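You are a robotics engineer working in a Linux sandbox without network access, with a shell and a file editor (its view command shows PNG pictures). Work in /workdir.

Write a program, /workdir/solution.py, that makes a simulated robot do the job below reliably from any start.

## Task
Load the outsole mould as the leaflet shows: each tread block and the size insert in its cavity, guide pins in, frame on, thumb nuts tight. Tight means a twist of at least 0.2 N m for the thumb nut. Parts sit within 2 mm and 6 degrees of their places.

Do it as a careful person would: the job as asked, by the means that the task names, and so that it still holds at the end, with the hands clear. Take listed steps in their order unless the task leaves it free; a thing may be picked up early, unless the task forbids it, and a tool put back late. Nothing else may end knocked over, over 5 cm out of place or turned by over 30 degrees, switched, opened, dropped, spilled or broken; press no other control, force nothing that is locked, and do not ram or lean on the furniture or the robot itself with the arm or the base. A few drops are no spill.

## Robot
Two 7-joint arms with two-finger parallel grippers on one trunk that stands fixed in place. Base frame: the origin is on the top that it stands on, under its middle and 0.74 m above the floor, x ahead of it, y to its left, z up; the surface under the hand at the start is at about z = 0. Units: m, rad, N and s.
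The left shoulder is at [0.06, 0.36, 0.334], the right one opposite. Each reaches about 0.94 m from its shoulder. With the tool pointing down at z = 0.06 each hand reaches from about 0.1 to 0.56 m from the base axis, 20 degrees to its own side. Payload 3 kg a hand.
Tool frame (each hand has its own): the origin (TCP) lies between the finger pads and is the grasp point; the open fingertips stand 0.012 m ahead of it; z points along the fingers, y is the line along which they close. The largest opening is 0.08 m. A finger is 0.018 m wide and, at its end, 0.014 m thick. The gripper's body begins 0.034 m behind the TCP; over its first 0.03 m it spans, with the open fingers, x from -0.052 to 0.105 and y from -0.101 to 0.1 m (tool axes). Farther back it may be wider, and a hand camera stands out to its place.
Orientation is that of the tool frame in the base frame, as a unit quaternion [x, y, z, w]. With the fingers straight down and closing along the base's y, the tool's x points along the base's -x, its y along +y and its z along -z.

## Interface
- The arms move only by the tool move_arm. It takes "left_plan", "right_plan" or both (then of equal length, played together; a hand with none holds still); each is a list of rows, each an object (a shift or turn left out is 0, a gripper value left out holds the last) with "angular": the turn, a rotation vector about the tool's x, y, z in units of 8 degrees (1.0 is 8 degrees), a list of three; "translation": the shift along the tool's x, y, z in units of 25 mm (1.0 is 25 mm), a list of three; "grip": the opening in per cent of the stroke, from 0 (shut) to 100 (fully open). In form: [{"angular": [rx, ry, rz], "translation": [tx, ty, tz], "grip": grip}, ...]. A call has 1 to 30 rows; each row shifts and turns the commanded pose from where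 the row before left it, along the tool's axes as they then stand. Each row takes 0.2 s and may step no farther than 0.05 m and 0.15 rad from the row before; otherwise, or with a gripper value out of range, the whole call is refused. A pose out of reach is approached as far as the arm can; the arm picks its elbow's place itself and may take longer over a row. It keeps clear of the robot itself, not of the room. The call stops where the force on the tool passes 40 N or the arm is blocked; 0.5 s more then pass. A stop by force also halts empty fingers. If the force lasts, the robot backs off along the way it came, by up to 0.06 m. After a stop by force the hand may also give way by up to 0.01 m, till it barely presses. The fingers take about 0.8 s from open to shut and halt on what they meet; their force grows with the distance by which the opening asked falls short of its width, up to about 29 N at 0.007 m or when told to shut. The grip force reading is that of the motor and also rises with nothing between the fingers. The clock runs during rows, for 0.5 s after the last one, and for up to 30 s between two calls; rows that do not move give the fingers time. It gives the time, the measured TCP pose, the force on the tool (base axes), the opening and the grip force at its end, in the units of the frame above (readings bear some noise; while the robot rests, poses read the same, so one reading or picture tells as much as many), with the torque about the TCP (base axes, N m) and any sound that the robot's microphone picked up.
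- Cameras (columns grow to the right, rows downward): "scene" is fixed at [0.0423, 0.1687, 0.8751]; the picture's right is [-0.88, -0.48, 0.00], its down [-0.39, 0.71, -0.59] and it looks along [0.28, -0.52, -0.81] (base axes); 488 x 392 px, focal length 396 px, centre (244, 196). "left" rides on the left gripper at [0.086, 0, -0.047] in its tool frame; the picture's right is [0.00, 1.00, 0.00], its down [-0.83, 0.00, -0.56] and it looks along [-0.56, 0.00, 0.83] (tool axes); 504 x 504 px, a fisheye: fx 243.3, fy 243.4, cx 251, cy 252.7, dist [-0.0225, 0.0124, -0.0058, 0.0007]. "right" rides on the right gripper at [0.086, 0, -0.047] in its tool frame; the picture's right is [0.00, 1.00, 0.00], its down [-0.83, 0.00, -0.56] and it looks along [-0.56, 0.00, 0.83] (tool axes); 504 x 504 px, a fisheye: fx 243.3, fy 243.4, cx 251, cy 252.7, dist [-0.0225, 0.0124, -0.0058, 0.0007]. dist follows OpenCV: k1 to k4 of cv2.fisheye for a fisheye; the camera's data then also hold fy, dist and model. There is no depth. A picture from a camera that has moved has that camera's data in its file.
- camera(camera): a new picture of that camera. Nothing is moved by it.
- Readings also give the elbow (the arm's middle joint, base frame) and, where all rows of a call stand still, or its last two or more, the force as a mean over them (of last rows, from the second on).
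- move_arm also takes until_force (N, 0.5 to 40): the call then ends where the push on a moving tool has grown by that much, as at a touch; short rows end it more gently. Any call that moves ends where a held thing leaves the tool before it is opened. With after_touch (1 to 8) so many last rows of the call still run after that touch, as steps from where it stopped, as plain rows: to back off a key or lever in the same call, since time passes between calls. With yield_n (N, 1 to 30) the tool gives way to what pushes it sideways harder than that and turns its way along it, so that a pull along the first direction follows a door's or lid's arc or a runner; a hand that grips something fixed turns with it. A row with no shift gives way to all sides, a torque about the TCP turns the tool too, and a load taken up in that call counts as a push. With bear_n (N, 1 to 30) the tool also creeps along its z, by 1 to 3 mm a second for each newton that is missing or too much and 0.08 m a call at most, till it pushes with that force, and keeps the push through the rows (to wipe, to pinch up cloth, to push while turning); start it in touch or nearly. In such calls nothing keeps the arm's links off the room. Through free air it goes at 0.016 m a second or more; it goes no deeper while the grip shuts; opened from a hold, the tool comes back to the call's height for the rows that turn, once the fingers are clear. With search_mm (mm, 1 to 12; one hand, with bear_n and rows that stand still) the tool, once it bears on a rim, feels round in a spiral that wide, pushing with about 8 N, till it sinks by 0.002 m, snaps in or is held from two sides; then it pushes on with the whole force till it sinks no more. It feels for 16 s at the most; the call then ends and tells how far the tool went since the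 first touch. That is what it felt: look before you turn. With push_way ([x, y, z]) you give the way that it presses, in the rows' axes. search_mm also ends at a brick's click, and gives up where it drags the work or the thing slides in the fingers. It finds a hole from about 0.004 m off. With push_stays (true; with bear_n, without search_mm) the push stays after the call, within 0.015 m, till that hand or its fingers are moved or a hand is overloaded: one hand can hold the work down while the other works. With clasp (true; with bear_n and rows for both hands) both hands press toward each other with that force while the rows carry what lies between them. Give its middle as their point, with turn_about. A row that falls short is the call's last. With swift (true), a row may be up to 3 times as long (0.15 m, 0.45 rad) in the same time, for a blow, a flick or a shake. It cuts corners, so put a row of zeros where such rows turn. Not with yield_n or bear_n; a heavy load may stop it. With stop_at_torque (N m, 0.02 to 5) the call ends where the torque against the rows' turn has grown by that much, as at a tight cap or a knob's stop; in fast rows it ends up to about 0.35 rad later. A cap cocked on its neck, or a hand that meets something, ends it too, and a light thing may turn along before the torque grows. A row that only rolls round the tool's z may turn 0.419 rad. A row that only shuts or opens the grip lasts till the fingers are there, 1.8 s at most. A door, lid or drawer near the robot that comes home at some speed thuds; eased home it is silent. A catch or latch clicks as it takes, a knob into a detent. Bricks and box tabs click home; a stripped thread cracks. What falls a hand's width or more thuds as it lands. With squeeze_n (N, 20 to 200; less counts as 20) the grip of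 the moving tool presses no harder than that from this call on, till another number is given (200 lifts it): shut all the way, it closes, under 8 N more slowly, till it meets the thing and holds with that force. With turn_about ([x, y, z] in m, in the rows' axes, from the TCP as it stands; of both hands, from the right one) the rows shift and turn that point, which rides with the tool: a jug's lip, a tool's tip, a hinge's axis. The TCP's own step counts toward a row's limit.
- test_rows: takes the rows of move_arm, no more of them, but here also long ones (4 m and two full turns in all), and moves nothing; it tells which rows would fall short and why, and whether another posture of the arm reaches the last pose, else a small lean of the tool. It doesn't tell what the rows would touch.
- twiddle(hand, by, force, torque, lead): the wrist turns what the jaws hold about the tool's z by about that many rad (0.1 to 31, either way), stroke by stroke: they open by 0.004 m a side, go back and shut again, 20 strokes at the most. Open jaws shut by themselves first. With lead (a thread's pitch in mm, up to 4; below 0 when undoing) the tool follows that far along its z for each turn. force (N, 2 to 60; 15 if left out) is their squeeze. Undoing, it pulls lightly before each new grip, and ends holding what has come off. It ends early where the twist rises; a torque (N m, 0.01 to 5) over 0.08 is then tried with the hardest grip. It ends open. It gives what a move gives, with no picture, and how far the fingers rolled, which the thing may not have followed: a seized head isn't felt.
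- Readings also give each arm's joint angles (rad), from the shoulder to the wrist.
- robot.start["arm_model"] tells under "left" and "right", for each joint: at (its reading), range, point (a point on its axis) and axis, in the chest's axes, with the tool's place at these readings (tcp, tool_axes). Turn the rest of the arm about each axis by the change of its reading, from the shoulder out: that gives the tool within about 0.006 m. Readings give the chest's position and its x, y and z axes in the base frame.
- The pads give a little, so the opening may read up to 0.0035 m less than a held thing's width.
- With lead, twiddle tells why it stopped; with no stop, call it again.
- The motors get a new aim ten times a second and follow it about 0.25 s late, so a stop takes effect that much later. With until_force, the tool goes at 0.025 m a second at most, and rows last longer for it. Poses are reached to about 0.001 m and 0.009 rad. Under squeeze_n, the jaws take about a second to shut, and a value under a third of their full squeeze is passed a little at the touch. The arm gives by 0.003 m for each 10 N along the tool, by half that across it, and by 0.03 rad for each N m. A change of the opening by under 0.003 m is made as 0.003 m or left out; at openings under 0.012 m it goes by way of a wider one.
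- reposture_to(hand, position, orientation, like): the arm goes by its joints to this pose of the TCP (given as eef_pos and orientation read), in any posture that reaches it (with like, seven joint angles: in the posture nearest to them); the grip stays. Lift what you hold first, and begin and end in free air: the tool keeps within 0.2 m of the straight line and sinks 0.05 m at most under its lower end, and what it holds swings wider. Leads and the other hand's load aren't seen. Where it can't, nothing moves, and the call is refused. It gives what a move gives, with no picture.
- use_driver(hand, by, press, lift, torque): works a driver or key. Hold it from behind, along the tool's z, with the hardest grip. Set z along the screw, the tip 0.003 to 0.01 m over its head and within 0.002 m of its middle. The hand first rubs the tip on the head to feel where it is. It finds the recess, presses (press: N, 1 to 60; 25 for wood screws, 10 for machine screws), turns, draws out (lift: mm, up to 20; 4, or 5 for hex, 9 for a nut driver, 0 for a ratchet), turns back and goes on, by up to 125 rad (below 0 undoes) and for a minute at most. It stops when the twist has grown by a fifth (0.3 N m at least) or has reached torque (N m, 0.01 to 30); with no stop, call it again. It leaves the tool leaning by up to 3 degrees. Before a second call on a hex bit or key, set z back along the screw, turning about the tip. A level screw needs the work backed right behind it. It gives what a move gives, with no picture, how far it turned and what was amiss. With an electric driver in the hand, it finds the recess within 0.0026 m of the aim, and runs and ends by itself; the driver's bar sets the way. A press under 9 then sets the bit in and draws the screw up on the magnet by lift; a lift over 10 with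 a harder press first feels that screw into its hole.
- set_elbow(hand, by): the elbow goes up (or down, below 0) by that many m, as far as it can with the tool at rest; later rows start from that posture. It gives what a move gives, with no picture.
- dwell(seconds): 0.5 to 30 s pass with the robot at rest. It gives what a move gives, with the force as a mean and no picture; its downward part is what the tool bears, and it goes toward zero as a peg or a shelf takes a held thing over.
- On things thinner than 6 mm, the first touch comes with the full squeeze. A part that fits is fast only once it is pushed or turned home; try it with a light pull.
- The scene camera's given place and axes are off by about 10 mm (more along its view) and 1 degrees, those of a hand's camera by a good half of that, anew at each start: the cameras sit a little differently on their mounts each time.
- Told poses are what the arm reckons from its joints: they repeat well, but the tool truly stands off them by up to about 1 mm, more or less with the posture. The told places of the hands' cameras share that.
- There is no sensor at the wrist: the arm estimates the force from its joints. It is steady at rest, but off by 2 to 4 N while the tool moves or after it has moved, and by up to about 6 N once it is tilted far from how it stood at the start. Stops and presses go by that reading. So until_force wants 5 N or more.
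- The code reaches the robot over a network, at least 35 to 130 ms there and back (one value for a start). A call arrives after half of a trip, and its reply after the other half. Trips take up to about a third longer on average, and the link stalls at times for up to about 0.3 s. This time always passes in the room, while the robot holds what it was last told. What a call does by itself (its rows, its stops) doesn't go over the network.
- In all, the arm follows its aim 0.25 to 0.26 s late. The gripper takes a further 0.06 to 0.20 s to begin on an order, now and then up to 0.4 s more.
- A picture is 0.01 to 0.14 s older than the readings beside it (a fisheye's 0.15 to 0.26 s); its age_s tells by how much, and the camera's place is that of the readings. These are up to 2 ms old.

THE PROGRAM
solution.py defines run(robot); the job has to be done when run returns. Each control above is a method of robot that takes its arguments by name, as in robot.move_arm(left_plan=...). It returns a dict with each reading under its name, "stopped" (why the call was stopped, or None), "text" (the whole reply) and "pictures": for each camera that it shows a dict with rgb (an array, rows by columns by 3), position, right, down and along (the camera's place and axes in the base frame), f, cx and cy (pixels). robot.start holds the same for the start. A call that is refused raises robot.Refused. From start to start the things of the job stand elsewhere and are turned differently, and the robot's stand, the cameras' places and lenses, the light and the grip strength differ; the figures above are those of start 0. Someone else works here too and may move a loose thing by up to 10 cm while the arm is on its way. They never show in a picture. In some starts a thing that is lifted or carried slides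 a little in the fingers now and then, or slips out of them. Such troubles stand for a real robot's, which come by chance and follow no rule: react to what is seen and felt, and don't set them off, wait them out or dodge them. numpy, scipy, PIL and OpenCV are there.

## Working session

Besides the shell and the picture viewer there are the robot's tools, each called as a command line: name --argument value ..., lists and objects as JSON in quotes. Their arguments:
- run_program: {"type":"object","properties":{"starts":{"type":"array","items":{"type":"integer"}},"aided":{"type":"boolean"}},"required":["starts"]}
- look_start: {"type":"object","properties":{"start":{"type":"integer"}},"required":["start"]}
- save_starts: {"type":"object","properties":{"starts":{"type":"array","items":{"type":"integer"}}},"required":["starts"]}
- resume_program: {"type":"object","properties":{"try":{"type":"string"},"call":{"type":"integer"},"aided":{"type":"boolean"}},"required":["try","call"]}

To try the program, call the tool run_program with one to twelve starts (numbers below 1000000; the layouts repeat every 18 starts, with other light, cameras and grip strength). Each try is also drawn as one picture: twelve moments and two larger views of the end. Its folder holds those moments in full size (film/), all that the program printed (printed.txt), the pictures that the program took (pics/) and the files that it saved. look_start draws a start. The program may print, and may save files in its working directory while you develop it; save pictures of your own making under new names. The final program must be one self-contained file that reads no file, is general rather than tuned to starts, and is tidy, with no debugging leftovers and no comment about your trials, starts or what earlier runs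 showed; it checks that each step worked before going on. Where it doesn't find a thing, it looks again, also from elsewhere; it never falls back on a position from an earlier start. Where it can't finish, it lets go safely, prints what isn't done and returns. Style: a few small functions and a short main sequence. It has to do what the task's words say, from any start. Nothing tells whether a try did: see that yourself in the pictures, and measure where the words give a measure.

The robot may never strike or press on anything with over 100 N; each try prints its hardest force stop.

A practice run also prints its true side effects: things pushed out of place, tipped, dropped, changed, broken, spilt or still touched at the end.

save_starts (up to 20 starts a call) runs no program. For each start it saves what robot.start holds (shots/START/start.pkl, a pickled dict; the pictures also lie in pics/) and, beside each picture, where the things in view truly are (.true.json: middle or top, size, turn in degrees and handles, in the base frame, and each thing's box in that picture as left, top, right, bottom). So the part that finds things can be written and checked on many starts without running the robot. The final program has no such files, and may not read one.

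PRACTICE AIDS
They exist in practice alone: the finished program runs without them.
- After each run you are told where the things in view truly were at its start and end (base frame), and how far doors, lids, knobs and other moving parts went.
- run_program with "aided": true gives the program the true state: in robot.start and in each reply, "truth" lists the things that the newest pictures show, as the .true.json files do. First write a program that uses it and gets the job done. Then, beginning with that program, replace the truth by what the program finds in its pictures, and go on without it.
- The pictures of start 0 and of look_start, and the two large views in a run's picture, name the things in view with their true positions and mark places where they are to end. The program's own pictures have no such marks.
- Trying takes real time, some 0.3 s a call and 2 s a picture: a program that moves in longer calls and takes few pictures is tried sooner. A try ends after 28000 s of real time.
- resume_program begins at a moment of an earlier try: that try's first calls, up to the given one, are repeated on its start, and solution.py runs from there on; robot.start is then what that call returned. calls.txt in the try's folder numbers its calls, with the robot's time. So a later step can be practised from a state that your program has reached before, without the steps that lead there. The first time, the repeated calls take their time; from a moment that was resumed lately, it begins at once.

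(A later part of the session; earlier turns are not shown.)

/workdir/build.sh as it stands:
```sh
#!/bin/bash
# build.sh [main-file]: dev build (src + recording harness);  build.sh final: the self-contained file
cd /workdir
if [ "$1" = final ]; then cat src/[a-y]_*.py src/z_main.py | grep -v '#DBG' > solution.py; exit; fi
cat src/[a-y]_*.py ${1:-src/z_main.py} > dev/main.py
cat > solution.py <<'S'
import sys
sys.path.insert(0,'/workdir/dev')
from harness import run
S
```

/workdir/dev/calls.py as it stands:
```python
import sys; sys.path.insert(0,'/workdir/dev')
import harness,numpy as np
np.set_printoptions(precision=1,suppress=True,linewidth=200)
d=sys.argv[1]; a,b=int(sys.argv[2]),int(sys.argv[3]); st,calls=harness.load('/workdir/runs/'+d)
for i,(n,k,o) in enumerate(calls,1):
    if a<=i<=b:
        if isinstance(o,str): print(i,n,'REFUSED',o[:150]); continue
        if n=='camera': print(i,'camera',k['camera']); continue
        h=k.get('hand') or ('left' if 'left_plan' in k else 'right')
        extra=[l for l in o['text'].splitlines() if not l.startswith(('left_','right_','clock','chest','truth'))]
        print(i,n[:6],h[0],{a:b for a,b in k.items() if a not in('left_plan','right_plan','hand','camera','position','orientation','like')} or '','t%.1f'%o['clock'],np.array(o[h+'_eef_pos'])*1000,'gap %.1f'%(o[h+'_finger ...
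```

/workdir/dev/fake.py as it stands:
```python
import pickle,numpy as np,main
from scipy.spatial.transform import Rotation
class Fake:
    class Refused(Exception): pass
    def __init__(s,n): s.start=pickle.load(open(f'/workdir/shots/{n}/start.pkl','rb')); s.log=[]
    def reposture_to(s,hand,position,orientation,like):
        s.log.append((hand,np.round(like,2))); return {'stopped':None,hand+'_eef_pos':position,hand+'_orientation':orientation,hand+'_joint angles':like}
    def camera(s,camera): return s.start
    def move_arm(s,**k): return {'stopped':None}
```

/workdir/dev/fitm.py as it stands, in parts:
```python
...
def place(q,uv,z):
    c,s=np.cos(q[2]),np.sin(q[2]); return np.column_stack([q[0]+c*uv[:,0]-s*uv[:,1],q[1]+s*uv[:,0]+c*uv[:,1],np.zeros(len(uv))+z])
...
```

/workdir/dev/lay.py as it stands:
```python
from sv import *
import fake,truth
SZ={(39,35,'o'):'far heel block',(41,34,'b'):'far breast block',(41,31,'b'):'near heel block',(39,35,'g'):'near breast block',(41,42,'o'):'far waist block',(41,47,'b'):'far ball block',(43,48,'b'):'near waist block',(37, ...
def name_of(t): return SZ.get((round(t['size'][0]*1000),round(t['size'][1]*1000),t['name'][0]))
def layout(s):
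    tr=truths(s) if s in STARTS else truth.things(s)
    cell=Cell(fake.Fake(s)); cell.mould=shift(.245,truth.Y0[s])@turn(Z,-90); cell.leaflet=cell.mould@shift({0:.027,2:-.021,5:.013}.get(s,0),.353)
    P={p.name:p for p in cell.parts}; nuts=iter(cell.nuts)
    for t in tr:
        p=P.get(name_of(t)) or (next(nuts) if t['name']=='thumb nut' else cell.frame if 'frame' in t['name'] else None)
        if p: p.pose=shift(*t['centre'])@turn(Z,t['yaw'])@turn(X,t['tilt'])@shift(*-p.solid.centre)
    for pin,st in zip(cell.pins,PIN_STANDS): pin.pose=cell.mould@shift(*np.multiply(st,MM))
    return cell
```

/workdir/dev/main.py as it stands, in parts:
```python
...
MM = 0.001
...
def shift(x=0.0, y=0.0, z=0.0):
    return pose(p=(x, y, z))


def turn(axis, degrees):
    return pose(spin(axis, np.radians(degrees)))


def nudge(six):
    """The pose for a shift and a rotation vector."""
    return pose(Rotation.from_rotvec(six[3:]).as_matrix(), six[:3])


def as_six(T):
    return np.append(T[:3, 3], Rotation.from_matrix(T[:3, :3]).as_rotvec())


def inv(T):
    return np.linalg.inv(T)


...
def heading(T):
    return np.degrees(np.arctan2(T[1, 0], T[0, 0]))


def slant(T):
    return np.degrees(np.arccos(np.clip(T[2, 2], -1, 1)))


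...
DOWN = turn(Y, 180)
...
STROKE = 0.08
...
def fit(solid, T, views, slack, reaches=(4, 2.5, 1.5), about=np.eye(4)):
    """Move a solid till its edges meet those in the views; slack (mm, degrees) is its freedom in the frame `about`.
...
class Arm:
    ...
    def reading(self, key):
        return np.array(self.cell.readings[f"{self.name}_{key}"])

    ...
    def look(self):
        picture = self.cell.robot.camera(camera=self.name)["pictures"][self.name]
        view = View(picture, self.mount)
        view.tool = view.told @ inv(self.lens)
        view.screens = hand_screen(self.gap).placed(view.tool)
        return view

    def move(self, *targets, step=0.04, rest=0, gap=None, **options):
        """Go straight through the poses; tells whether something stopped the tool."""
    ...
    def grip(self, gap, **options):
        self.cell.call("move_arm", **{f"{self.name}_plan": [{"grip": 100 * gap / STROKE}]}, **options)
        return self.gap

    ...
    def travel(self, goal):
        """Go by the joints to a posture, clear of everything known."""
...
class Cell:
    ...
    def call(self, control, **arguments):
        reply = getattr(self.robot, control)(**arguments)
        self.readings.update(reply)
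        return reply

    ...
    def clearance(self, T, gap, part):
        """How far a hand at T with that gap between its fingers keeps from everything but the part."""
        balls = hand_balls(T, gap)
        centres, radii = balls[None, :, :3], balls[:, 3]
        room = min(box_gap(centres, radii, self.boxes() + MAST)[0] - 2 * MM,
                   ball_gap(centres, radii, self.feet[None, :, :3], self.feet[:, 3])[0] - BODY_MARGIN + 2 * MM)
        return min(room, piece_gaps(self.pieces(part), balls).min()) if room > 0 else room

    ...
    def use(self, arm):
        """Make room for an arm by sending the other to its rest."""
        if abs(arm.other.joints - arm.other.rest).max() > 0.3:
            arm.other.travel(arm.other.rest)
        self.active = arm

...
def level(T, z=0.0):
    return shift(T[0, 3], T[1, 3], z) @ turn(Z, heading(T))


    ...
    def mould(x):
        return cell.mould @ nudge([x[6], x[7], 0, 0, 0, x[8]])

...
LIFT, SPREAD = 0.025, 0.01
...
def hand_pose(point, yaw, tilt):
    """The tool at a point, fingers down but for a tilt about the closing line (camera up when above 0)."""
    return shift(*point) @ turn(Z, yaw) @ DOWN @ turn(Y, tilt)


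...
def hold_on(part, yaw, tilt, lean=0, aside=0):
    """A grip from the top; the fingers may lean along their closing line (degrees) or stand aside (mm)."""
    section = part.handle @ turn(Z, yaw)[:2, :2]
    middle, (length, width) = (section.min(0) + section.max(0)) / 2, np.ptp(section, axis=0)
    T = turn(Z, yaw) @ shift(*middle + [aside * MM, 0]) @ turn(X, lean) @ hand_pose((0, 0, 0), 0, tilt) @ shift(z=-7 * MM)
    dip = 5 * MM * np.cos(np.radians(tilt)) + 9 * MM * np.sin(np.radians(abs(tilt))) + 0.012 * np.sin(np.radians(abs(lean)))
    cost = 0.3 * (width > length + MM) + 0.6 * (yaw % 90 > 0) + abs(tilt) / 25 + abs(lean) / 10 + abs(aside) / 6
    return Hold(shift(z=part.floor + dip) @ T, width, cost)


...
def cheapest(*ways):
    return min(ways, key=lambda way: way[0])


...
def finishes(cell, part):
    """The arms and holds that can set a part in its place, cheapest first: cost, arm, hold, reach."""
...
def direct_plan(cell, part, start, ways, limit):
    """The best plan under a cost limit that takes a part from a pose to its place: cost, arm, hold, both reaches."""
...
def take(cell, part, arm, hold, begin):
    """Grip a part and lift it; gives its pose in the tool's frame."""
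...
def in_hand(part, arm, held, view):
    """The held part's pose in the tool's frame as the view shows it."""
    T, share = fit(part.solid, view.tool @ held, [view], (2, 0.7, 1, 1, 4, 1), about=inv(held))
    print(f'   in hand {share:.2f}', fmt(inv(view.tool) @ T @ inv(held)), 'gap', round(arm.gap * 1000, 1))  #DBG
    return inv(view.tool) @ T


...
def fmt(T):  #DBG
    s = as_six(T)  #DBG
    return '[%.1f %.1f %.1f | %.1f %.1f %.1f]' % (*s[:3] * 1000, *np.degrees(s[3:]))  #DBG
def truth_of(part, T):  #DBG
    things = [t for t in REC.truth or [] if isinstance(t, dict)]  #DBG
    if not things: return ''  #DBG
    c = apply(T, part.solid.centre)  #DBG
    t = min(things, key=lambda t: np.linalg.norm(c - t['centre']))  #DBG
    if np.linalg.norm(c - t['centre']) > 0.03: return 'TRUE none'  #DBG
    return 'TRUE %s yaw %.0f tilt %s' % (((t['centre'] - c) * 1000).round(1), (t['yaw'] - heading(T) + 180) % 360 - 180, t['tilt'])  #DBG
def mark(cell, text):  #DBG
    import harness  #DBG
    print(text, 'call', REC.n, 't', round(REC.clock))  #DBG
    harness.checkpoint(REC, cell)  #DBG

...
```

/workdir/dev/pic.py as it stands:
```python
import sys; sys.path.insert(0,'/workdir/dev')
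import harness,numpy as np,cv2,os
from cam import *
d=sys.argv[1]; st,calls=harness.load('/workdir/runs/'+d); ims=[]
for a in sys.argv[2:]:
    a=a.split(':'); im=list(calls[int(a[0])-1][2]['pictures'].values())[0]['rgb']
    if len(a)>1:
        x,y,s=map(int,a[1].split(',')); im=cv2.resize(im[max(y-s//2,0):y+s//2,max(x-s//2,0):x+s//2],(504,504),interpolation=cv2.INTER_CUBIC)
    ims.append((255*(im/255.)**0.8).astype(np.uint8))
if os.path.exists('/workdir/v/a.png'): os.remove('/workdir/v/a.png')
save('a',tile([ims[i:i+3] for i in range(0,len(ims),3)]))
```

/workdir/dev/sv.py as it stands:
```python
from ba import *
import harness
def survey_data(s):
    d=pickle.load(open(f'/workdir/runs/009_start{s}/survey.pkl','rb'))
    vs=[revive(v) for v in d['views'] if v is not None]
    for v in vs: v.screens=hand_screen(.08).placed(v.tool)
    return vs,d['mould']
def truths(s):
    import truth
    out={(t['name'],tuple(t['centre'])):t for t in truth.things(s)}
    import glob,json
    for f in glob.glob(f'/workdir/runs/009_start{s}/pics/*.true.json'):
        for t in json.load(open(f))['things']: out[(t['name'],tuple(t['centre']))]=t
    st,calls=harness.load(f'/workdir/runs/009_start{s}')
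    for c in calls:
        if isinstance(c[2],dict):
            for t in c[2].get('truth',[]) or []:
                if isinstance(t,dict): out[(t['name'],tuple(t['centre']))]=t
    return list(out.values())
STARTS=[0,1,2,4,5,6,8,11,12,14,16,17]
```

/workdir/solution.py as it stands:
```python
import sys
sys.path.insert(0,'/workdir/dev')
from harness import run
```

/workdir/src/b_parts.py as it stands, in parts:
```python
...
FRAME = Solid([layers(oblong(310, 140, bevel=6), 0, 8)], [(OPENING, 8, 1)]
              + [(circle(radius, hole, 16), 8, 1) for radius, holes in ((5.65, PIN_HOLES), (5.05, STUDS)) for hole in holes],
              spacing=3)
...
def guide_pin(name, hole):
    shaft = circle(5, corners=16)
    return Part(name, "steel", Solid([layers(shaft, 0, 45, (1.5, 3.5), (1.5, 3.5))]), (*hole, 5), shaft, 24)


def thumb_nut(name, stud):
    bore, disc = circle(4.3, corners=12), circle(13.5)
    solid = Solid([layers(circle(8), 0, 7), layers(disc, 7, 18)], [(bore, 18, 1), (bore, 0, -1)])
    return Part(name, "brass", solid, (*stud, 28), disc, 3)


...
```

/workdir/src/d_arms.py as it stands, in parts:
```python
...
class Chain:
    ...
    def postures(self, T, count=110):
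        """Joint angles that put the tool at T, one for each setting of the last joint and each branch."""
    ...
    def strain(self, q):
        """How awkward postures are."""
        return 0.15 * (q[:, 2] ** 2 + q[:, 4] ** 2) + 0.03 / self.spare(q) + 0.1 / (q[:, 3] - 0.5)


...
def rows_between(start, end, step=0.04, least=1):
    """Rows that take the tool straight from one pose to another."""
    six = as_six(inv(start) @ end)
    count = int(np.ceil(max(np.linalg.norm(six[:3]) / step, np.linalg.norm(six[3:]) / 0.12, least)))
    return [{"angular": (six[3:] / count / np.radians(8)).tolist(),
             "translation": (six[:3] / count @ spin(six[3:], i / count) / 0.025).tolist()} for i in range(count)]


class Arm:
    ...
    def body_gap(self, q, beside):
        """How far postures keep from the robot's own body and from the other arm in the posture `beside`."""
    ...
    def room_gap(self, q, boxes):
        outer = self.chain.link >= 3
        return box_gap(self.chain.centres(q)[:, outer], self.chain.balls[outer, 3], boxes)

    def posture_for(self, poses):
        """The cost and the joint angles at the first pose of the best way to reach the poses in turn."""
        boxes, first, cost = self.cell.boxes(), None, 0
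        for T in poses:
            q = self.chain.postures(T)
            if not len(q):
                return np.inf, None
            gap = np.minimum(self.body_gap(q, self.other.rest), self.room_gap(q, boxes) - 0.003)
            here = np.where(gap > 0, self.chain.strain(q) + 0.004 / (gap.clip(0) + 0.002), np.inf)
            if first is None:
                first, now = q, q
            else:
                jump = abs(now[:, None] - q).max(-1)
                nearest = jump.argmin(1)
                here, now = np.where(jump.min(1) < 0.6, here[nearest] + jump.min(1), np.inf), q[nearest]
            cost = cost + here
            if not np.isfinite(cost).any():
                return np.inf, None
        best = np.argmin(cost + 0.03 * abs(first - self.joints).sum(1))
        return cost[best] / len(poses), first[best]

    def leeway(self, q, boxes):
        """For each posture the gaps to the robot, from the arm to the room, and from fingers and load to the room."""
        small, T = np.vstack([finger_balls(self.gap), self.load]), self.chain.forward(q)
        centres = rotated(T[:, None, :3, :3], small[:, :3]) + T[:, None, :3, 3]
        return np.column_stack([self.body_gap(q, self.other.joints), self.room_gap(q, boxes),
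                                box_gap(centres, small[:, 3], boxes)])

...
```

View /workdir/v/a.png

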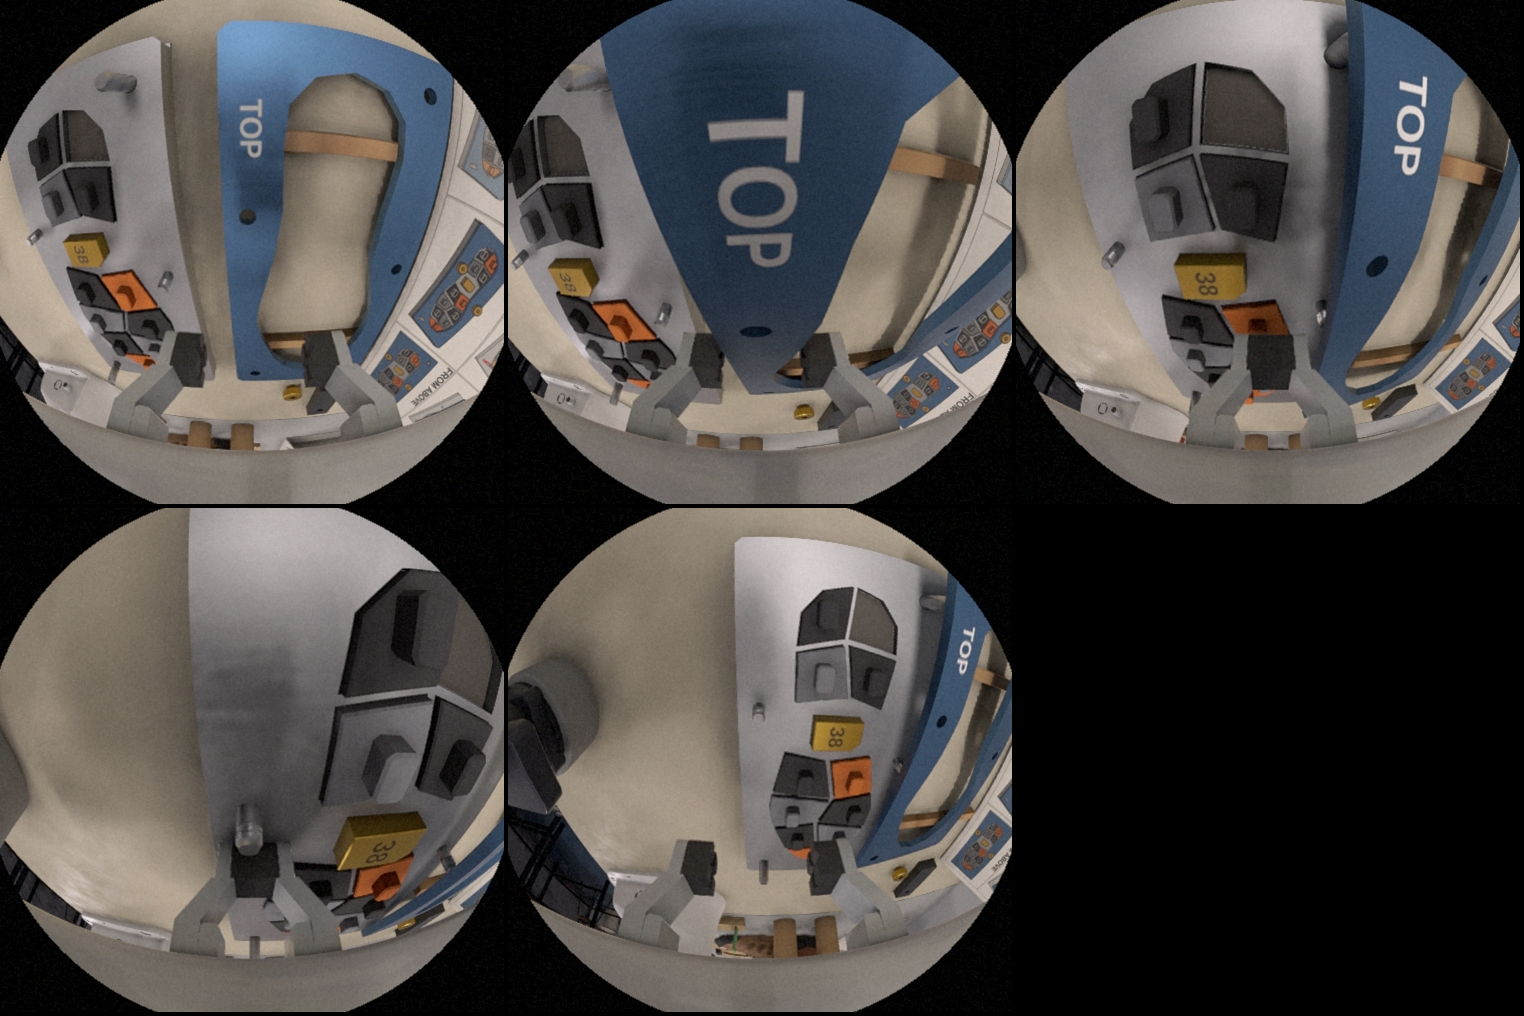

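```bash
cd /workdir && python dev/calls.py 014_start3 273 273 700 | sed 's/[a-z]* joints allow[^]]*]//' ; python - <<'E'
d=open('src/d_arms.py').read()
a=d.index("    def posture_for(self, poses):"); b=d.index("    def leeway(self")
d=d[:a]+'''    def postures_for(self, poses, beside=None):
        """The cost of the best way to reach the poses in turn and its joint angles at each of them."""
        boxes, paths, cost = self.cell.boxes(), [], 0
        for T, other in zip(poses, itertools.repeat(self.other.rest) if beside is None else beside):
            q = self.chain.postures(T)
            if not len(q):
                return np.inf, None
            gap = np.minimum(self.body_gap(q, other), self.room_gap(q, boxes) - 0.003)
            here = np.where(gap > 0, self.chain.strain(q) + 0.004 / (gap.clip(0) + 0.002), np.inf)
            if paths:
                jump = abs(paths[-1][:, None] - q).max(-1)
                nearest = jump.argmin(1)
                here, q = np.where(jump.min(1) < 0.6, here[nearest] + jump.min(1), np.inf), q[nearest]
            paths.append(q)
            cost = cost + here
            if not np.isfinite(cost).any():
                return np.inf, None
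        best = np.argmin(cost + 0.03 * abs(paths[0] - self.joints).sum(1))
        return cost[best] / len(poses), np.array(paths)[:, best]

    def posture_for(self, poses):
        cost, path = self.postures_for(poses)
        return cost, None if path is None else path[0]

'''+d[b:]
open('src/d_arms.py','w').write(d)
E
cat > src/i_frame.py <<'E'


# ---------------------------------------------------------------- the frame, carried with both hands

END_RAILS = [(-141.7, 0.1, 1.5), (141.5, 4.5, 1.5)]
RAIL_WIDTH, CARRY_HEIGHT, FRAME_DROPS = 27 * MM, 0.062, (3.5 * MM, 13.5 * MM)


def move_both(cell, targets, step=0.02, rest=0, **options):
    """Move both tools straight to their targets, in step with each other; tells whether something stopped them."""
    count = max(len(rows_between(arm.aim, T, step)) for arm, T in zip(cell.arms, targets))
    plans = {f"{arm.name}_plan": rows_between(arm.aim, T, step, count) + [{}] * rest for arm, T in zip(cell.arms, targets)}
    stopped = cell.call("move_arm", **plans, **options)["stopped"]
    for arm, T in zip(cell.arms, targets):
        arm.aim = arm.tool if stopped else T
    return bool(stopped)


def grip_both(cell, gap):
    cell.call("move_arm", **{f"{arm.name}_plan": [{"grip": 100 * gap / STROKE}] for arm in cell.arms})


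def frame_way(start, goal):
    """The frame's poses from where it is lifted to above its place."""
    first, last = level(start, max(CARRY_HEIGHT, start[2, 3] + 0.02)), level(goal, CARRY_HEIGHT)
    six = as_six(inv(first) @ last)
    return [first @ nudge(six * share) for share in np.linspace(0, 1, 3 + int(abs(six[5]) / 0.2))]


def frame_plan(cell):
    """For each arm, the tool's pose on its end of the frame and its posture above that end."""
    start, goal = cell.frame.pose, cell.mould @ cell.frame.place
    way = [shift(z=0.07) @ start, start, *frame_way(start, goal), shift(z=0.01) @ goal]
    tools = [[(shift(*np.multiply(rail, MM) + 9 * MM * np.sin(np.radians(abs(tilt))) * Z) @ hand_pose((0, 0, 0), yaw, tilt)
               @ shift(z=-0.012), abs(tilt) / 20) for yaw in (90, 270) for tilt in (0, 15, -12)] for rail in END_RAILS]
    best = (np.inf,)
    for (tool, poor), (other, other_poor) in itertools.product(*tools):
        if poor + other_poor < best[0] and min(cell.clearance(start @ T, RAIL_WIDTH + SPREAD, cell.frame) for T in (tool, other)) > 0:
            cost, path = cell.arms[0].postures_for([T @ tool for T in way])
            if path is not None:
                other_cost, other_path = cell.arms[1].postures_for([T @ other for T in way], path)
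                if other_path is not None:
                    best = cheapest(best, (cost + other_cost + poor + other_poor, (tool, other), (path[0], other_path[0])))
    print('   frame plan', best[0], [(round(heading(T)), round(slant(T @ DOWN))) for T in best[1]] if len(best) > 1 else None)  #DBG
    return best[1:]
E
cat > dev/t24.py <<'E'
from lay import *
import sys,time
for s in map(int,sys.argv[1:]):
    cell=layout(s); t0=time.time()
    for p in cell.fillings+cell.pins: p.pose=cell.mould@p.place
    for n in cell.nuts: n.pose=None
    print(s,truth.Y0[s],end=' '); frame_plan(cell)
E
./build.sh; cd dev; OMP_NUM_THREADS=1 python t24.py 0 2 3 4 5 6 10 12 15
```

```text
273 move_a l {'until_force': 8} t514.9 [191.  -28.1  32.3] gap 0.0 F [ 0.4 -0.6  1.2] T [-0.04, -0.1, 0.02]  stopped in row 24 (left hand): the force on the tool changed by as much as was asked; the commanded pose now lies on the row's line, as far along as the tool got
0 -0.35    frame plan inf None
2 -0.35    frame plan inf None
3 -0.05    frame plan 1.8787763055975861 [(-90, 0), (-90, 15)]
4 -0.15    frame plan inf None
5 -0.05    frame plan 1.8773126389938262 [(-90, 0), (-90, 15)]
6 -0.05    frame plan 1.8780280246657781 [(-90, 0), (-90, 15)]
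10 -0.25    frame plan 2.1578847010004156 [(-90, 0), (90, 0)]
12 -0.3    frame plan 2.429523567920149 [(-90, 0), (-90, 0)]
15 -0.2    frame plan 2.280235643318092 [(-90, 0), (90, 0)]
```

```bash
cd /workdir && cat > dev/t25.py <<'E'
from lay import *
import sys,time
for s in map(int,sys.argv[1:]):
    cell=layout(s); t0=time.time()
    for p in cell.fillings+cell.pins: p.pose=cell.mould@p.place
    for n in cell.nuts: n.pose=None
    start, goal = cell.frame.pose, cell.mould @ cell.frame.place
    way = [shift(z=0.07) @ start, start, *frame_way(start, goal), shift(z=0.01) @ goal]
    print(s,truth.Y0[s])
    for arm,rail in zip(cell.arms,END_RAILS):
        for yaw in (90,270):
            for tilt in (0,15,30,-12,-22):
                tool=shift(*np.multiply(rail, MM) + 9 * MM * np.sin(np.radians(abs(tilt))) * Z) @ hand_pose((0, 0, 0), yaw, tilt)@ shift(z=-0.012)
                print(' ',arm.name,yaw,tilt,'clear %.1f'%(1000*cell.clearance(start@tool,.037,cell.frame)),' '.join('%.1f'%arm.posture_for([T@tool])[0] for T in way),'all %.1f'%arm.posture_for([T@tool for T in way])[0])
E
cd dev; OMP_NUM_THREADS=1 python t25.py 0 4
```

```text
0 -0.35
  left 90 0 clear 11.5 0.2 0.2 0.2 0.2 0.3 0.2 all 0.3
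  left 90 15 clear 12.4 0.2 0.2 0.2 0.2 0.3 0.2 all 0.3
  left 90 30 clear 12.7 0.2 0.4 0.3 0.2 0.2 0.2 all 0.4
  left 90 -12 clear -1.5 0.2 0.2 0.2 0.2 inf inf all inf
  left 90 -22 clear -13.5 0.2 0.3 0.2 0.3 inf inf all inf
  left 270 0 clear 4.3 0.2 0.9 0.3 0.2 0.2 0.2 all 0.4
  left 270 15 clear 12.4 0.2 0.2 0.2 0.2 inf inf all inf
  left 270 30 clear 12.7 0.2 0.3 0.2 inf inf inf all inf
  left 270 -12 clear -15.9 0.4 inf 0.6 0.2 0.2 0.2 all inf
  left 270 -22 clear -30.6 1.4 inf inf 0.2 0.2 0.2 all inf
  right 90 0 clear 11.5 0.2 0.2 0.2 0.8 1.2 1.0 all inf
  right 90 15 clear 12.4 0.2 0.2 0.2 0.3 1.2 1.0 all 0.9
  right 90 30 clear 12.5 0.2 0.3 0.2 0.2 0.4 0.3 all 0.5
  right 90 -12 clear 12.2 0.4 0.3 0.3 0.7 inf 1.2 all inf
  right 90 -22 clear 5.2 0.4 0.7 0.4 1.1 inf 1.6 all inf
  right 270 0 clear 0.5 0.3 inf 0.3 0.8 1.2 0.9 all inf
  right 270 15 clear 12.4 0.5 0.3 0.4 0.8 inf 1.3 all inf
  right 270 30 clear 12.5 0.9 1.2 1.1 2.2 inf inf all inf
  right 270 -12 clear -19.8 0.4 inf 1.0 0.3 1.6 1.1 all inf
  right 270 -22 clear -34.5 inf inf inf 0.2 0.9 0.6 all inf
4 -0.15
  left 90 0 clear 11.5 0.1 0.2 0.1 0.2 0.2 0.2 all 0.3
  left 90 15 clear 12.4 0.2 0.2 0.2 0.2 0.2 0.2 all 0.3
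  left 90 30 clear 12.7 0.2 0.3 0.2 0.2 0.2 0.2 all 0.3
  left 90 -12 clear -1.5 0.2 0.2 0.2 0.2 0.3 0.3 all 0.4
  left 90 -22 clear -13.5 0.3 0.3 0.2 0.3 0.4 0.4 all 0.5
  left 270 0 clear 4.3 0.2 0.8 0.2 0.2 0.2 0.2 all 0.4
  left 270 15 clear 12.4 0.2 0.2 0.2 0.3 0.3 0.3 all 0.4
  left 270 30 clear 12.7 0.3 0.3 0.3 0.4 0.5 0.5 all 0.6
  left 270 -12 clear -15.9 0.3 inf 0.6 0.2 0.2 0.2 all inf
  left 270 -22 clear -30.6 1.3 inf inf 0.2 0.2 0.2 all inf
  right 90 0 clear 11.5 0.3 0.2 0.2 1.1 2.4 inf all inf
  right 90 15 clear 12.4 0.2 0.2 0.2 0.4 1.8 1.5 all inf
  right 90 30 clear 12.5 0.2 0.3 0.2 0.2 0.6 0.5 all 0.5
  right 90 -12 clear 12.2 0.4 0.3 0.4 0.9 inf inf all inf
  right 90 -22 clear 5.2 0.7 1.2 0.6 1.4 inf inf all inf
  right 270 0 clear 0.5 0.3 inf 0.3 1.2 1.5 1.1 all inf
  right 270 15 clear 12.4 0.5 0.4 0.4 1.1 inf 2.0 all inf
  right 270 30 clear 12.5 1.3 1.3 1.3 1.6 inf inf all inf
  right 270 -12 clear -19.8 0.4 inf 1.0 0.4 1.5 1.2 all inf
  right 270 -22 clear -34.5 inf inf inf 0.3 1.4 1.1 all inf
```

```bash
cd /workdir && python - <<'E'
d=open('src/i_frame.py').read()
d=d.replace("for tilt in (0, 15, -12)]","for tilt in (0, 15, 28)]").replace("3 + int(abs(six[5]) / 0.2)","5 + int(abs(six[5]) / 0.2)").replace("abs(tilt) / 20","tilt / 40").replace("np.radians(abs(tilt))","np.radians(tilt)")
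d+='''

def load_frame(cell):
    frame = cell.frame
    tools, postures = frame_plan(cell)
    cell.use(cell.arms[0])
    for arm, q in zip(cell.arms, postures):
        arm.travel(q)
    grip_both(cell, RAIL_WIDTH + SPREAD)
    fits = [fit(FRAME, frame.pose, [arm.look()], (3, 3, 0.5, 0.3, 0.3, 1)) for arm in cell.arms]
    for T, share in fits:  #DBG
        print(f'   frame {share:.2f}', fmt(inv(frame.pose) @ T))  #DBG
    grips = [T @ tool for (T, _), tool in zip(fits, tools)]
    move_both(cell, [shift(z=LIFT) @ T for T in grips])
    move_both(cell, grips, step=0.004, until_force=7)
    grip_both(cell, 0)
    print('   gaps', [arm.gap for arm in cell.arms], [arm.reading('force') for arm in cell.arms])  #DBG
    tools = [inv(frame.pose) @ T for T in grips]
    goal = cell.mould @ frame.place
    way = frame_way(frame.pose, goal)
    for T in way:
        move_both(cell, [T @ tool for tool in tools], rest=2 * (T is way[-1]))
        print('   way', [arm.gap for arm in cell.arms], [arm.reading('force') for arm in cell.arms], [fmt(inv(arm.aim) @ arm.tool) for arm in cell.arms])  #DBG
    for arm, tool in zip(cell.arms, tools):
        view = arm.look()
        T, share = fit(FRAME, view.tool @ inv(tool), [view], (2, 2, 1, 2, 1, 1), about=tool)
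        print(f'   in hand {share:.2f}', fmt(inv(goal) @ T), truth_of(frame, T))  #DBG
    low = [shift(z=drop) @ goal @ tool for tool, drop in zip(tools, FRAME_DROPS)]
    move_both(cell, [shift(z=0.031) @ goal @ tool for tool in tools])
    stopped = move_both(cell, [shift(z=FRAME_DROPS[1]) @ goal @ tool for tool in tools], step=0.0015, until_force=8)
    print('   down', stopped, [fmt(inv(goal) @ arm.tool @ inv(tool)) for arm, tool in zip(cell.arms, tools)], [arm.reading('force') for arm in cell.arms])  #DBG
    slope = goal @ shift(END_RAILS[1][0] * MM, 0, FRAME_DROPS[1]) @ turn(Y, -2) @ shift(-END_RAILS[1][0] * MM)
    stopped = move_both(cell, [slope @ tool for tool in tools], step=0.0015, until_force=8)
    print('   down', stopped, [fmt(inv(goal) @ arm.tool @ inv(tool)) for arm, tool in zip(cell.arms, tools)], [arm.reading('force') for arm in cell.arms])  #DBG
    for arm in cell.arms:
        arm.grip(RAIL_WIDTH + 6 * MM)
    move_both(cell, [shift(z=0.08) @ arm.aim for arm in cell.arms], rest=2)
    for arm in cell.arms:
        T, share = fit(FRAME, goal, [arm.look()], (1, 1, 3, 3, 3, 1))
        print(f'   seated {share:.2f}', fmt(inv(goal) @ T), truth_of(frame, goal))  #DBG
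    frame.pose, frame.done = goal, True
'''
open('src/i_frame.py','w').write(d)
E
sed -i 's/(\*hole, 5), shaft/(*hole, 3.5), shaft/' src/b_parts.py
cat > dev/m_frame.py <<'E'

def carry_on(cell):
    load_frame(cell)
    mark(cell, 'frame done')
E
./build.sh dev/m_frame.py; cd dev; OMP_NUM_THREADS=1 python t24.py 0 2 3 4 5 6 10 12 15
```

```text
0 -0.35    frame plan 1.4627360630567876 [(-90, 0), (-90, 28)]
2 -0.35    frame plan 1.4559038650367366 [(-90, 0), (-90, 28)]
3 -0.05    frame plan 1.3732851702557718 [(-90, 0), (-90, 15)]
4 -0.15    frame plan 1.7866028327276402 [(-90, 0), (-90, 28)]
5 -0.05    frame plan 1.3695847243499428 [(-90, 0), (-90, 15)]
6 -0.05    frame plan 1.3629805426334665 [(-90, 0), (-90, 15)]
10 -0.25    frame plan 1.6643162382272307 [(-90, 0), (-90, 28)]
12 -0.3    frame plan 1.6231116876135714 [(-90, 0), (-90, 28)]
15 -0.2    frame plan 1.750497508380679 [(-90, 0), (-90, 28)]
```

resume_program --try "013_start3" --call 259 --aided true

```text
start 3: the program ran to its end; ended at 530 s after 23 calls; force stops 0; side effects: none; picture: runs/015_start3/film.png
truly, at the start (base frame, m): orange tread block middle [0.223, -0.336, 0.01], turned 74.0 degrees; black tread block middle [0.382, -0.385, 0.01], turned -30.0 degrees; grey tread block middle [0.038, -0.126, 0.01], turned 64.0 degrees; grey tread block middle [0.583, -0.388, 0.01], turned -84.0 degrees; black tread block middle [0.129, -0.128, 0.01], turned -106.0 degrees; black tread block middle [0.383, 0.187, 0.01], turned -22.0 degrees; orange tread block middle [0.531, 0.289, 0.01], turned -13.0 degrees; grey tread block middle [0.134, -0.239, 0.01], turned 31.0 degrees; black tread block middle [0.118, 0.063, 0.01], turned -108.0 degrees; black tread block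 middle [0.294, 0.158, 0.01], turned 159.0 degrees; orange tread block middle [0.622, -0.305, 0.01], turned -176.0 degrees; brass size insert middle [0.211, 0.184, 0.008], turned 13.0 degrees; blue mould frame middle [0.413, -0.048, 0.016], turned -91.0 degrees; guide pin middle [0.468, 0.242, 0.027], turned 90.0 degrees; guide pin middle [0.468, -0.342, 0.027], turned 90.0 degrees; thumb nut middle [0.157, 0.205, 0.009], turned 169.0 degrees
truly, at the end (base frame, m): orange tread block middle [0.251, -0.164, 0.024], turned -90.0 degrees; black tread block middle [0.225, -0.134, 0.024], turned -90.0 degrees; grey tread block middle [0.267, -0.132, 0.024], turned -90.0 degrees; grey tread block middle [0.223, -0.098, 0.024], turned -90.0 degrees; black tread block middle [0.268, -0.099, 0.024], turned -90.0 degrees; black tread block middle [0.224, -0.059, 0.024], turned -90.0 degrees; orange tread block middle [0.264, -0.061, 0.024], turned -90.0 degrees; grey tread block middle [0.229, 0.02, 0.024], turned -90.0 degrees; black tread block middle [0.26, 0.019, 0.024], turned -90.0 degrees; black tread block middle [0.227, 0.057, 0.024], turned -90.0 degrees; orange tread block middle [0.622, -0.305, 0.01], turned -176.0 degrees; brass size insert middle [0.242, -0.02, 0.022], turned -89.0 degrees; blue mould frame middle [0.244, -0.05, 0.024], turned -90.0 degrees; guide pin middle [0.296, 0.08, 0.026], turned 30.0 degrees; guide pin middle [0.195, -0.185, 0.026], turned 50.0 degrees; thumb nut middle [0.157, 0.205, 0.009], turned 169.0 degrees
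truly, parts that move: right upper tongue turns from 0 (shut) to 75 (open) degrees: -0 at the start, -0 to -0 on the way, -0 at the end
   seated 0.86 [1.3 -1.4 0.1 | -0.2 0.0 0.6] TRUE [-0.7 -0.5 -0. ] yaw 0 tilt 0
frame done call 282 t 530
 real 69 s, in calls 60 s
```

```bash
cd /workdir && cat runs/015_start3/log.txt; python dev/pic.py 015_start3 $(grep camera runs/015_start3/calls.txt | awk '$1>259{print $1}' | tail -6) ; grep camera runs/015_start3/calls.txt | tail -6
```

```text
   frame plan 1.3782408975727534 [(-90, 0), (-90, 15)]
   frame 0.79 [-0.4 -0.4 -0.9 | -0.2 -0.2 -0.1]
   frame 0.91 [-0.2 -1.7 -0.2 | -0.1 -0.1 0.5]
   gaps [0.0269, 0.0269] [array([ 2.4, -2. ,  2.3]), array([0.8, 1.2, 3.3])]
   way [0.0269, 0.0269] [array([-1. , -1.6, -0.9]), array([ 0.9,  2.1, -1.7])] ['[0.7 0.0 1.6 | -0.1 0.2 -0.1]', '[0.8 0.4 0.0 | -0.1 -0.2 0.3]']
   way [0.0269, 0.0269] [array([-0.4, -0.7, -1.2]), array([ 0.5,  0.6, -0.7])] ['[-0.3 -0.1 -0.2 | -0.1 0.2 -0.0]', '[0.1 0.0 -0.1 | -0.4 -0.2 0.4]']
   way [0.0269, 0.0269] [array([-0.7,  0.5, -0.5]), array([ 1.9,  1.2, -1.2])] ['[0.2 -0.3 -0.6 | 0.0 -0.0 0.2]', '[0.7 -0.2 0.1 | -0.3 -0.2 0.4]']
   way [0.0269, 0.0269] [array([-0.1,  0.2,  0.4]), array([ 0.3,  1.6, -1.6])] ['[0.2 0.0 -0.4 | 0.2 -0.0 0.1]', '[0.8 0.0 -0.0 | -0.2 -0.1 0.5]']
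   way [0.0269, 0.0269] [array([-1.7, -2.5, -2.1]), array([ 1.7,  0.9, -2. ])] ['[0.9 -0.1 -0.9 | 0.0 -0.2 0.1]', '[0.4 0.2 -0.9 | -0.2 -0.2 0.1]']
   in hand 0.91 [-0.5 -0.6 42.0 | 0.6 0.3 0.2] TRUE [-0.1  0.   0. ] yaw -0 tilt 1
   in hand 0.77 [-0.1 -1.1 42.6 | 0.1 0.1 0.6] TRUE [ 0.4  0.4 -0.6] yaw -0 tilt 1
   down False ['[0.2 -0.5 13.9 | 0.2 -0.0 0.1]', '[0.2 0.3 14.1 | 0.1 0.1 -0.2]'] [array([-0.5,  1. , -1.1]), array([ 1.6,  1.1, -1.2])]
   down False ['[0.2 -0.5 8.5 | -0.2 -2.0 -0.0]', '[0.2 0.5 8.1 | -0.0 -2.3 -0.3]'] [array([ 0.3,  0.4, -0.2]), array([ 1.5, -1.3, -1.2])]
   seated 0.83 [0.8 -0.0 -0.8 | 0.1 -0.0 -0.0] TRUE [-0.7 -0.5 -0. ] yaw 0 tilt 0
   seated 0.86 [1.3 -1.4 0.1 | -0.2 0.0 0.6] TRUE [-0.7 -0.5 -0. ] yaw 0 tilt 0
frame done call 282 t 530
263 508.6 s camera
264 508.8 s camera
273 519.7 s camera
274 519.9 s camera
281 529.7 s camera
282 529.9 s camera
```

```bash
cd /workdir && sed -i 's/(\*stud, 28), disc, 3)/(*stud, 28), disc, 7)/' src/b_parts.py && cat > dev/m_nut.py <<'E'

def carry_on(cell):
    part = cell.nuts[0]
    part.pose = shift(0.157, 0.205, 0)
    ways = finishes(cell, part)
    arm, hold, begin, end = direct_plan(cell, part, part.pose, ways, 5)
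    print(arm.name, slant(hold.tool @ DOWN))
    held = take(cell, part, arm, hold, begin)
    arm.travel(end.posture)
    view = arm.look()
    seen = in_hand(part, arm, held, view)
    T, share = fit(FRAME, cell.frame.pose, [view], (1, 1, 1, 0.3, 0.3, 0.5)); print('frame', share, fmt(inv(cell.frame.pose) @ T))
    goal = end.at
    T = goal @ inv(held)
    arm.move(shift(z=LIFT) @ T, shift(z=0.012) @ T, step=0.02)
    stopped = arm.move(T, step=0.001, until_force=6)
    print('   down', stopped, fmt(inv(goal) @ arm.tool @ held), arm.reading('force'), truth_of(part, goal))
    arm.look()
    mark(cell, 'on stud')
    for i in range(5):
        r = cell.call('twiddle', hand=arm.name, by=9.0, lead=1.25, torque=0.35)
        print(i, fmt(inv(goal) @ arm.tool @ held), arm.reading('force'), arm.reading('ft_torque'), arm.gap, truth_of(part, goal), r['stopped'])
        print([l for l in r['text'].splitlines() if not l.startswith(('left_', 'right_', 'clock', 'chest', 'truth'))])
        arm.look(); print(truth_of(part, goal))
        if r['stopped']: break
    arm.aim = arm.tool
    arm.move(shift(z=0.06) @ arm.aim, rest=2); arm.look()
    print(truth_of(part, goal))
E
./build.sh dev/m_nut.py; echo "015_start3 282" > dev/resume.txt; cat runs/015_start3/calls.txt | tail -2
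```

```text
281 529.7 s camera
282 529.9 s camera
```

resume_program --try "015_start3" --call 282 --aided true

```text
start 3: the program ran to its end; ended at 611 s after 19 calls; force stops 0; side effects: none; picture: runs/016_start3/film.png
truly, at the start (base frame, m): orange tread block middle [0.223, -0.336, 0.01], turned 74.0 degrees; black tread block middle [0.382, -0.385, 0.01], turned -30.0 degrees; grey tread block middle [0.038, -0.126, 0.01], turned 64.0 degrees; grey tread block middle [0.583, -0.388, 0.01], turned -84.0 degrees; black tread block middle [0.129, -0.128, 0.01], turned -106.0 degrees; black tread block middle [0.383, 0.187, 0.01], turned -22.0 degrees; orange tread block middle [0.531, 0.289, 0.01], turned -13.0 degrees; grey tread block middle [0.134, -0.239, 0.01], turned 31.0 degrees; black tread block middle [0.118, 0.063, 0.01], turned -108.0 degrees; black tread block middle [0.294, 0.158, 0.01], turned 159.0 degrees; orange tread block middle [0.622, -0.305, 0.01], turned -176.0 degrees; brass size insert middle [0.211, 0.184, 0.008], turned 13.0 degrees; blue mould frame middle [0.413, -0.048, 0.016], turned -91.0 degrees; guide pin middle [0.468, 0.242, 0.027], turned 90.0 degrees; guide pin middle [0.468, -0.342, 0.027], turned 90.0 degrees; thumb nut middle [0.157, 0.205, 0.009], turned 169.0 degrees
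truly, at the end (base frame, m): orange tread block middle [0.251, -0.164, 0.024], turned -90.0 degrees; black tread block middle [0.225, -0.134, 0.024], turned -90.0 degrees; grey tread block middle [0.267, -0.132, 0.024], turned -90.0 degrees; grey tread block middle [0.223, -0.098, 0.024], turned -90.0 degrees; black tread block middle [0.268, -0.099, 0.024], turned -90.0 degrees; black tread block middle [0.224, -0.059, 0.024], turned -90.0 degrees; orange tread block middle [0.264, -0.061, 0.024], turned -90.0 degrees; grey tread block middle [0.229, 0.02, 0.024], turned -90.0 degrees; black tread block middle [0.26, 0.019, 0.024], turned -90.0 degrees; black tread block middle [0.227, 0.057, 0.024], turned -90.0 degrees; orange tread block middle [0.622, -0.305, 0.01], turned -176.0 degrees; brass size insert middle [0.242, -0.02, 0.022], turned -89.0 degrees; blue mould frame middle [0.244, -0.05, 0.024], turned -90.0 degrees; guide pin middle [0.296, 0.08, 0.026], turned 30.0 degrees; guide pin middle [0.195, -0.185, 0.026], turned 50.0 degrees; thumb nut middle [0.301, -0.045, 0.042], turned 24.0 degrees
truly, parts that move: right upper tongue turns from 0 (shut) to 75 (open) degrees: -0 at the start, -0 to -0 on the way, -0 at the end
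TRUE [ 0.2 -0.3  5. ] yaw 154 tilt 0
TRUE [ 0.2 -0.3  5. ] yaw 154 tilt 0
 real 106 s, in calls 95 s
```

```bash
cd /workdir && cat runs/016_start3/log.txt; grep camera runs/016_start3/calls.txt | tail -8
```

```text
right 12.000000000000018
   confirm far thumb nut 0.51 [-0.8 0.1 -0.0 | 0.0 0.0 0.0] TRUE [-0.3  0.7  0. ] yaw 49 tilt 0
   grip 26.1 of 27.0 [0.2 0.2 -0.7 | 0.0 0.1 -0.0] [-0.8  1.5  1.2]
   in hand 0.77 [0.0 -0.2 0.2 | 0.1 0.9 -0.0] gap 25.4
frame 0.7892019848028057 [0.8 -0.1 -0.4 | -0.1 0.1 0.5]
   down True [-0.0 0.3 8.3 | -0.1 -0.0 -0.5] [0.1 0.9 0.1] TRUE [ 0.2 -0.3  8. ] yaw 63 tilt 0
on stud call 295 t 561
0 [3.9 1.2 12.0 | 32.7 -0.4 -152.3] [0.2 0.5 0.9] [-0.09  0.24 -0.16] 0.0394 TRUE [ 0.2 -0.3  6. ] yaw -89 tilt 0 None
['fingers rolled: 9.006', 'strokes: 4']
TRUE [ 0.2 -0.3  6. ] yaw -89 tilt 0
1 [3.5 -0.5 17.1 | -33.4 1.7 158.7] [0.5 0.9 1.1] [-0.03  0.13 -0.11] 0.0 TRUE [ 0.2 -0.3  5. ] yaw 154 tilt 0 the grip shut on nothing
['fingers rolled: 1.518', 'strokes: 2', 'stopped: the grip shut on nothing']
TRUE [ 0.2 -0.3  5. ] yaw 154 tilt 0
TRUE [ 0.2 -0.3  5. ] yaw 154 tilt 0
281 529.7 s camera
282 529.9 s camera
286 548.1 s camera
292 558.0 s camera
295 561.5 s camera
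297 590.9 s camera
299 609.0 s camera
301 610.6 s camera
```

```bash
cd /workdir && cat > dev/m_nut.py <<'E'

def on_stud(cell, part):
    ways = [w for w in finishes(cell, part) if slant(w[2].tool @ DOWN) < 1]
    plan = direct_plan(cell, part, part.pose, ways, 8)
    arm, hold, begin, end = plan
    print(arm.name, slant(hold.tool @ DOWN))
    held = take(cell, part, arm, hold, begin)
    arm.travel(end.posture)
    view = arm.look()
    seen = in_hand(part, arm, held, view)
    goal = end.at
    T = goal @ inv(held)
    arm.move(shift(z=LIFT) @ T, shift(z=0.012) @ T, step=0.02)
    stopped = arm.move(T, step=0.001, until_force=6)
    print('   down', stopped, fmt(inv(goal) @ arm.tool @ held), arm.reading('force'), truth_of(part, goal))
    return arm, held, goal

def extra(r): return [l for l in r['text'].splitlines() if not l.startswith(('left_', 'right_', 'clock', 'chest', 'truth'))]

def carry_on(cell):
    part = cell.nuts[0]
    part.pose = shift(0.413, -0.268, 0)
    arm, held, goal = on_stud(cell, part)
    for i in range(7):
        r = cell.call('twiddle', hand=arm.name, by=12.0, lead=1.25, torque=0.35)
        arm.look()
        print(i, round(r['clock']), fmt(inv(goal) @ arm.tool @ held), arm.reading('force'), arm.reading('ft_torque'), arm.gap, truth_of(part, goal), extra(r))
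        if r['stopped']: break
    arm.aim = arm.tool
    mark(cell, 'twiddled')
    arm.grip(0)
    for i in range(12):
        arm.move(arm.aim @ turn(Z, 2), rest=2); arm.look()
        print(i, fmt(inv(arm.aim) @ arm.tool), arm.reading('ft_torque'), truth_of(part, goal))
    arm.grip(0.036)
    arm.move(shift(z=0.06) @ arm.aim, rest=2); arm.look()
    print(truth_of(part, goal), arm.reading('ft_torque'))
E
./build.sh dev/m_nut.py
```

```text
(no output)
```

resume_program --try "015_start3" --call 282 --aided true

```text
start 3: the program ran to its end; ended at 738 s after 48 calls; force stops 0; side effects: none; picture: runs/017_start3/film.png
truly, at the start (base frame, m): orange tread block middle [0.223, -0.336, 0.01], turned 74.0 degrees; black tread block middle [0.382, -0.385, 0.01], turned -30.0 degrees; grey tread block middle [0.038, -0.126, 0.01], turned 64.0 degrees; grey tread block middle [0.583, -0.388, 0.01], turned -84.0 degrees; black tread block middle [0.129, -0.128, 0.01], turned -106.0 degrees; black tread block middle [0.383, 0.187, 0.01], turned -22.0 degrees; orange tread block middle [0.531, 0.289, 0.01], turned -13.0 degrees; grey tread block middle [0.134, -0.239, 0.01], turned 31.0 degrees; black tread block middle [0.118, 0.063, 0.01], turned -108.0 degrees; black tread block middle [0.294, 0.158, 0.01], turned 159.0 degrees; orange tread block middle [0.622, -0.305, 0.01], turned -176.0 degrees; brass size insert middle [0.211, 0.184, 0.008], turned 13.0 degrees; blue mould frame middle [0.413, -0.048, 0.016], turned -91.0 degrees; guide pin middle [0.468, 0.242, 0.027], turned 90.0 degrees; guide pin middle [0.468, -0.342, 0.027], turned 90.0 degrees; thumb nut middle [0.157, 0.205, 0.009], turned 169.0 degrees
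truly, at the end (base frame, m): orange tread block middle [0.251, -0.164, 0.024], turned -90.0 degrees; black tread block middle [0.225, -0.134, 0.024], turned -90.0 degrees; grey tread block middle [0.267, -0.132, 0.024], turned -90.0 degrees; grey tread block middle [0.223, -0.098, 0.024], turned -90.0 degrees; black tread block middle [0.268, -0.099, 0.024], turned -90.0 degrees; black tread block middle [0.224, -0.059, 0.024], turned -90.0 degrees; orange tread block middle [0.264, -0.061, 0.024], turned -90.0 degrees; grey tread block middle [0.229, 0.02, 0.024], turned -90.0 degrees; black tread block middle [0.26, 0.019, 0.024], turned -90.0 degrees; black tread block middle [0.227, 0.057, 0.024], turned -90.0 degrees; orange tread block middle [0.622, -0.305, 0.01], turned -176.0 degrees; brass size insert middle [0.242, -0.02, 0.022], turned -89.0 degrees; blue mould frame middle [0.244, -0.05, 0.024], turned -90.0 degrees; guide pin middle [0.296, 0.08, 0.026], turned 29.0 degrees; guide pin middle [0.195, -0.185, 0.026], turned 50.0 degrees; thumb nut middle [0.157, 0.205, 0.009], turned 169.0 degrees
11 [0.4 -0.0 0.0 | 0.2 -0.1 0.1] [-0.09  0.    0.14] TRUE [ 0.2 -0.3 -0. ] yaw 66 tilt 0
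TRUE [ 0.2 -0.3 -0. ] yaw 66 tilt 0 [-0.05 -0.22  0.11]
 real 308 s, in calls 301 s
```

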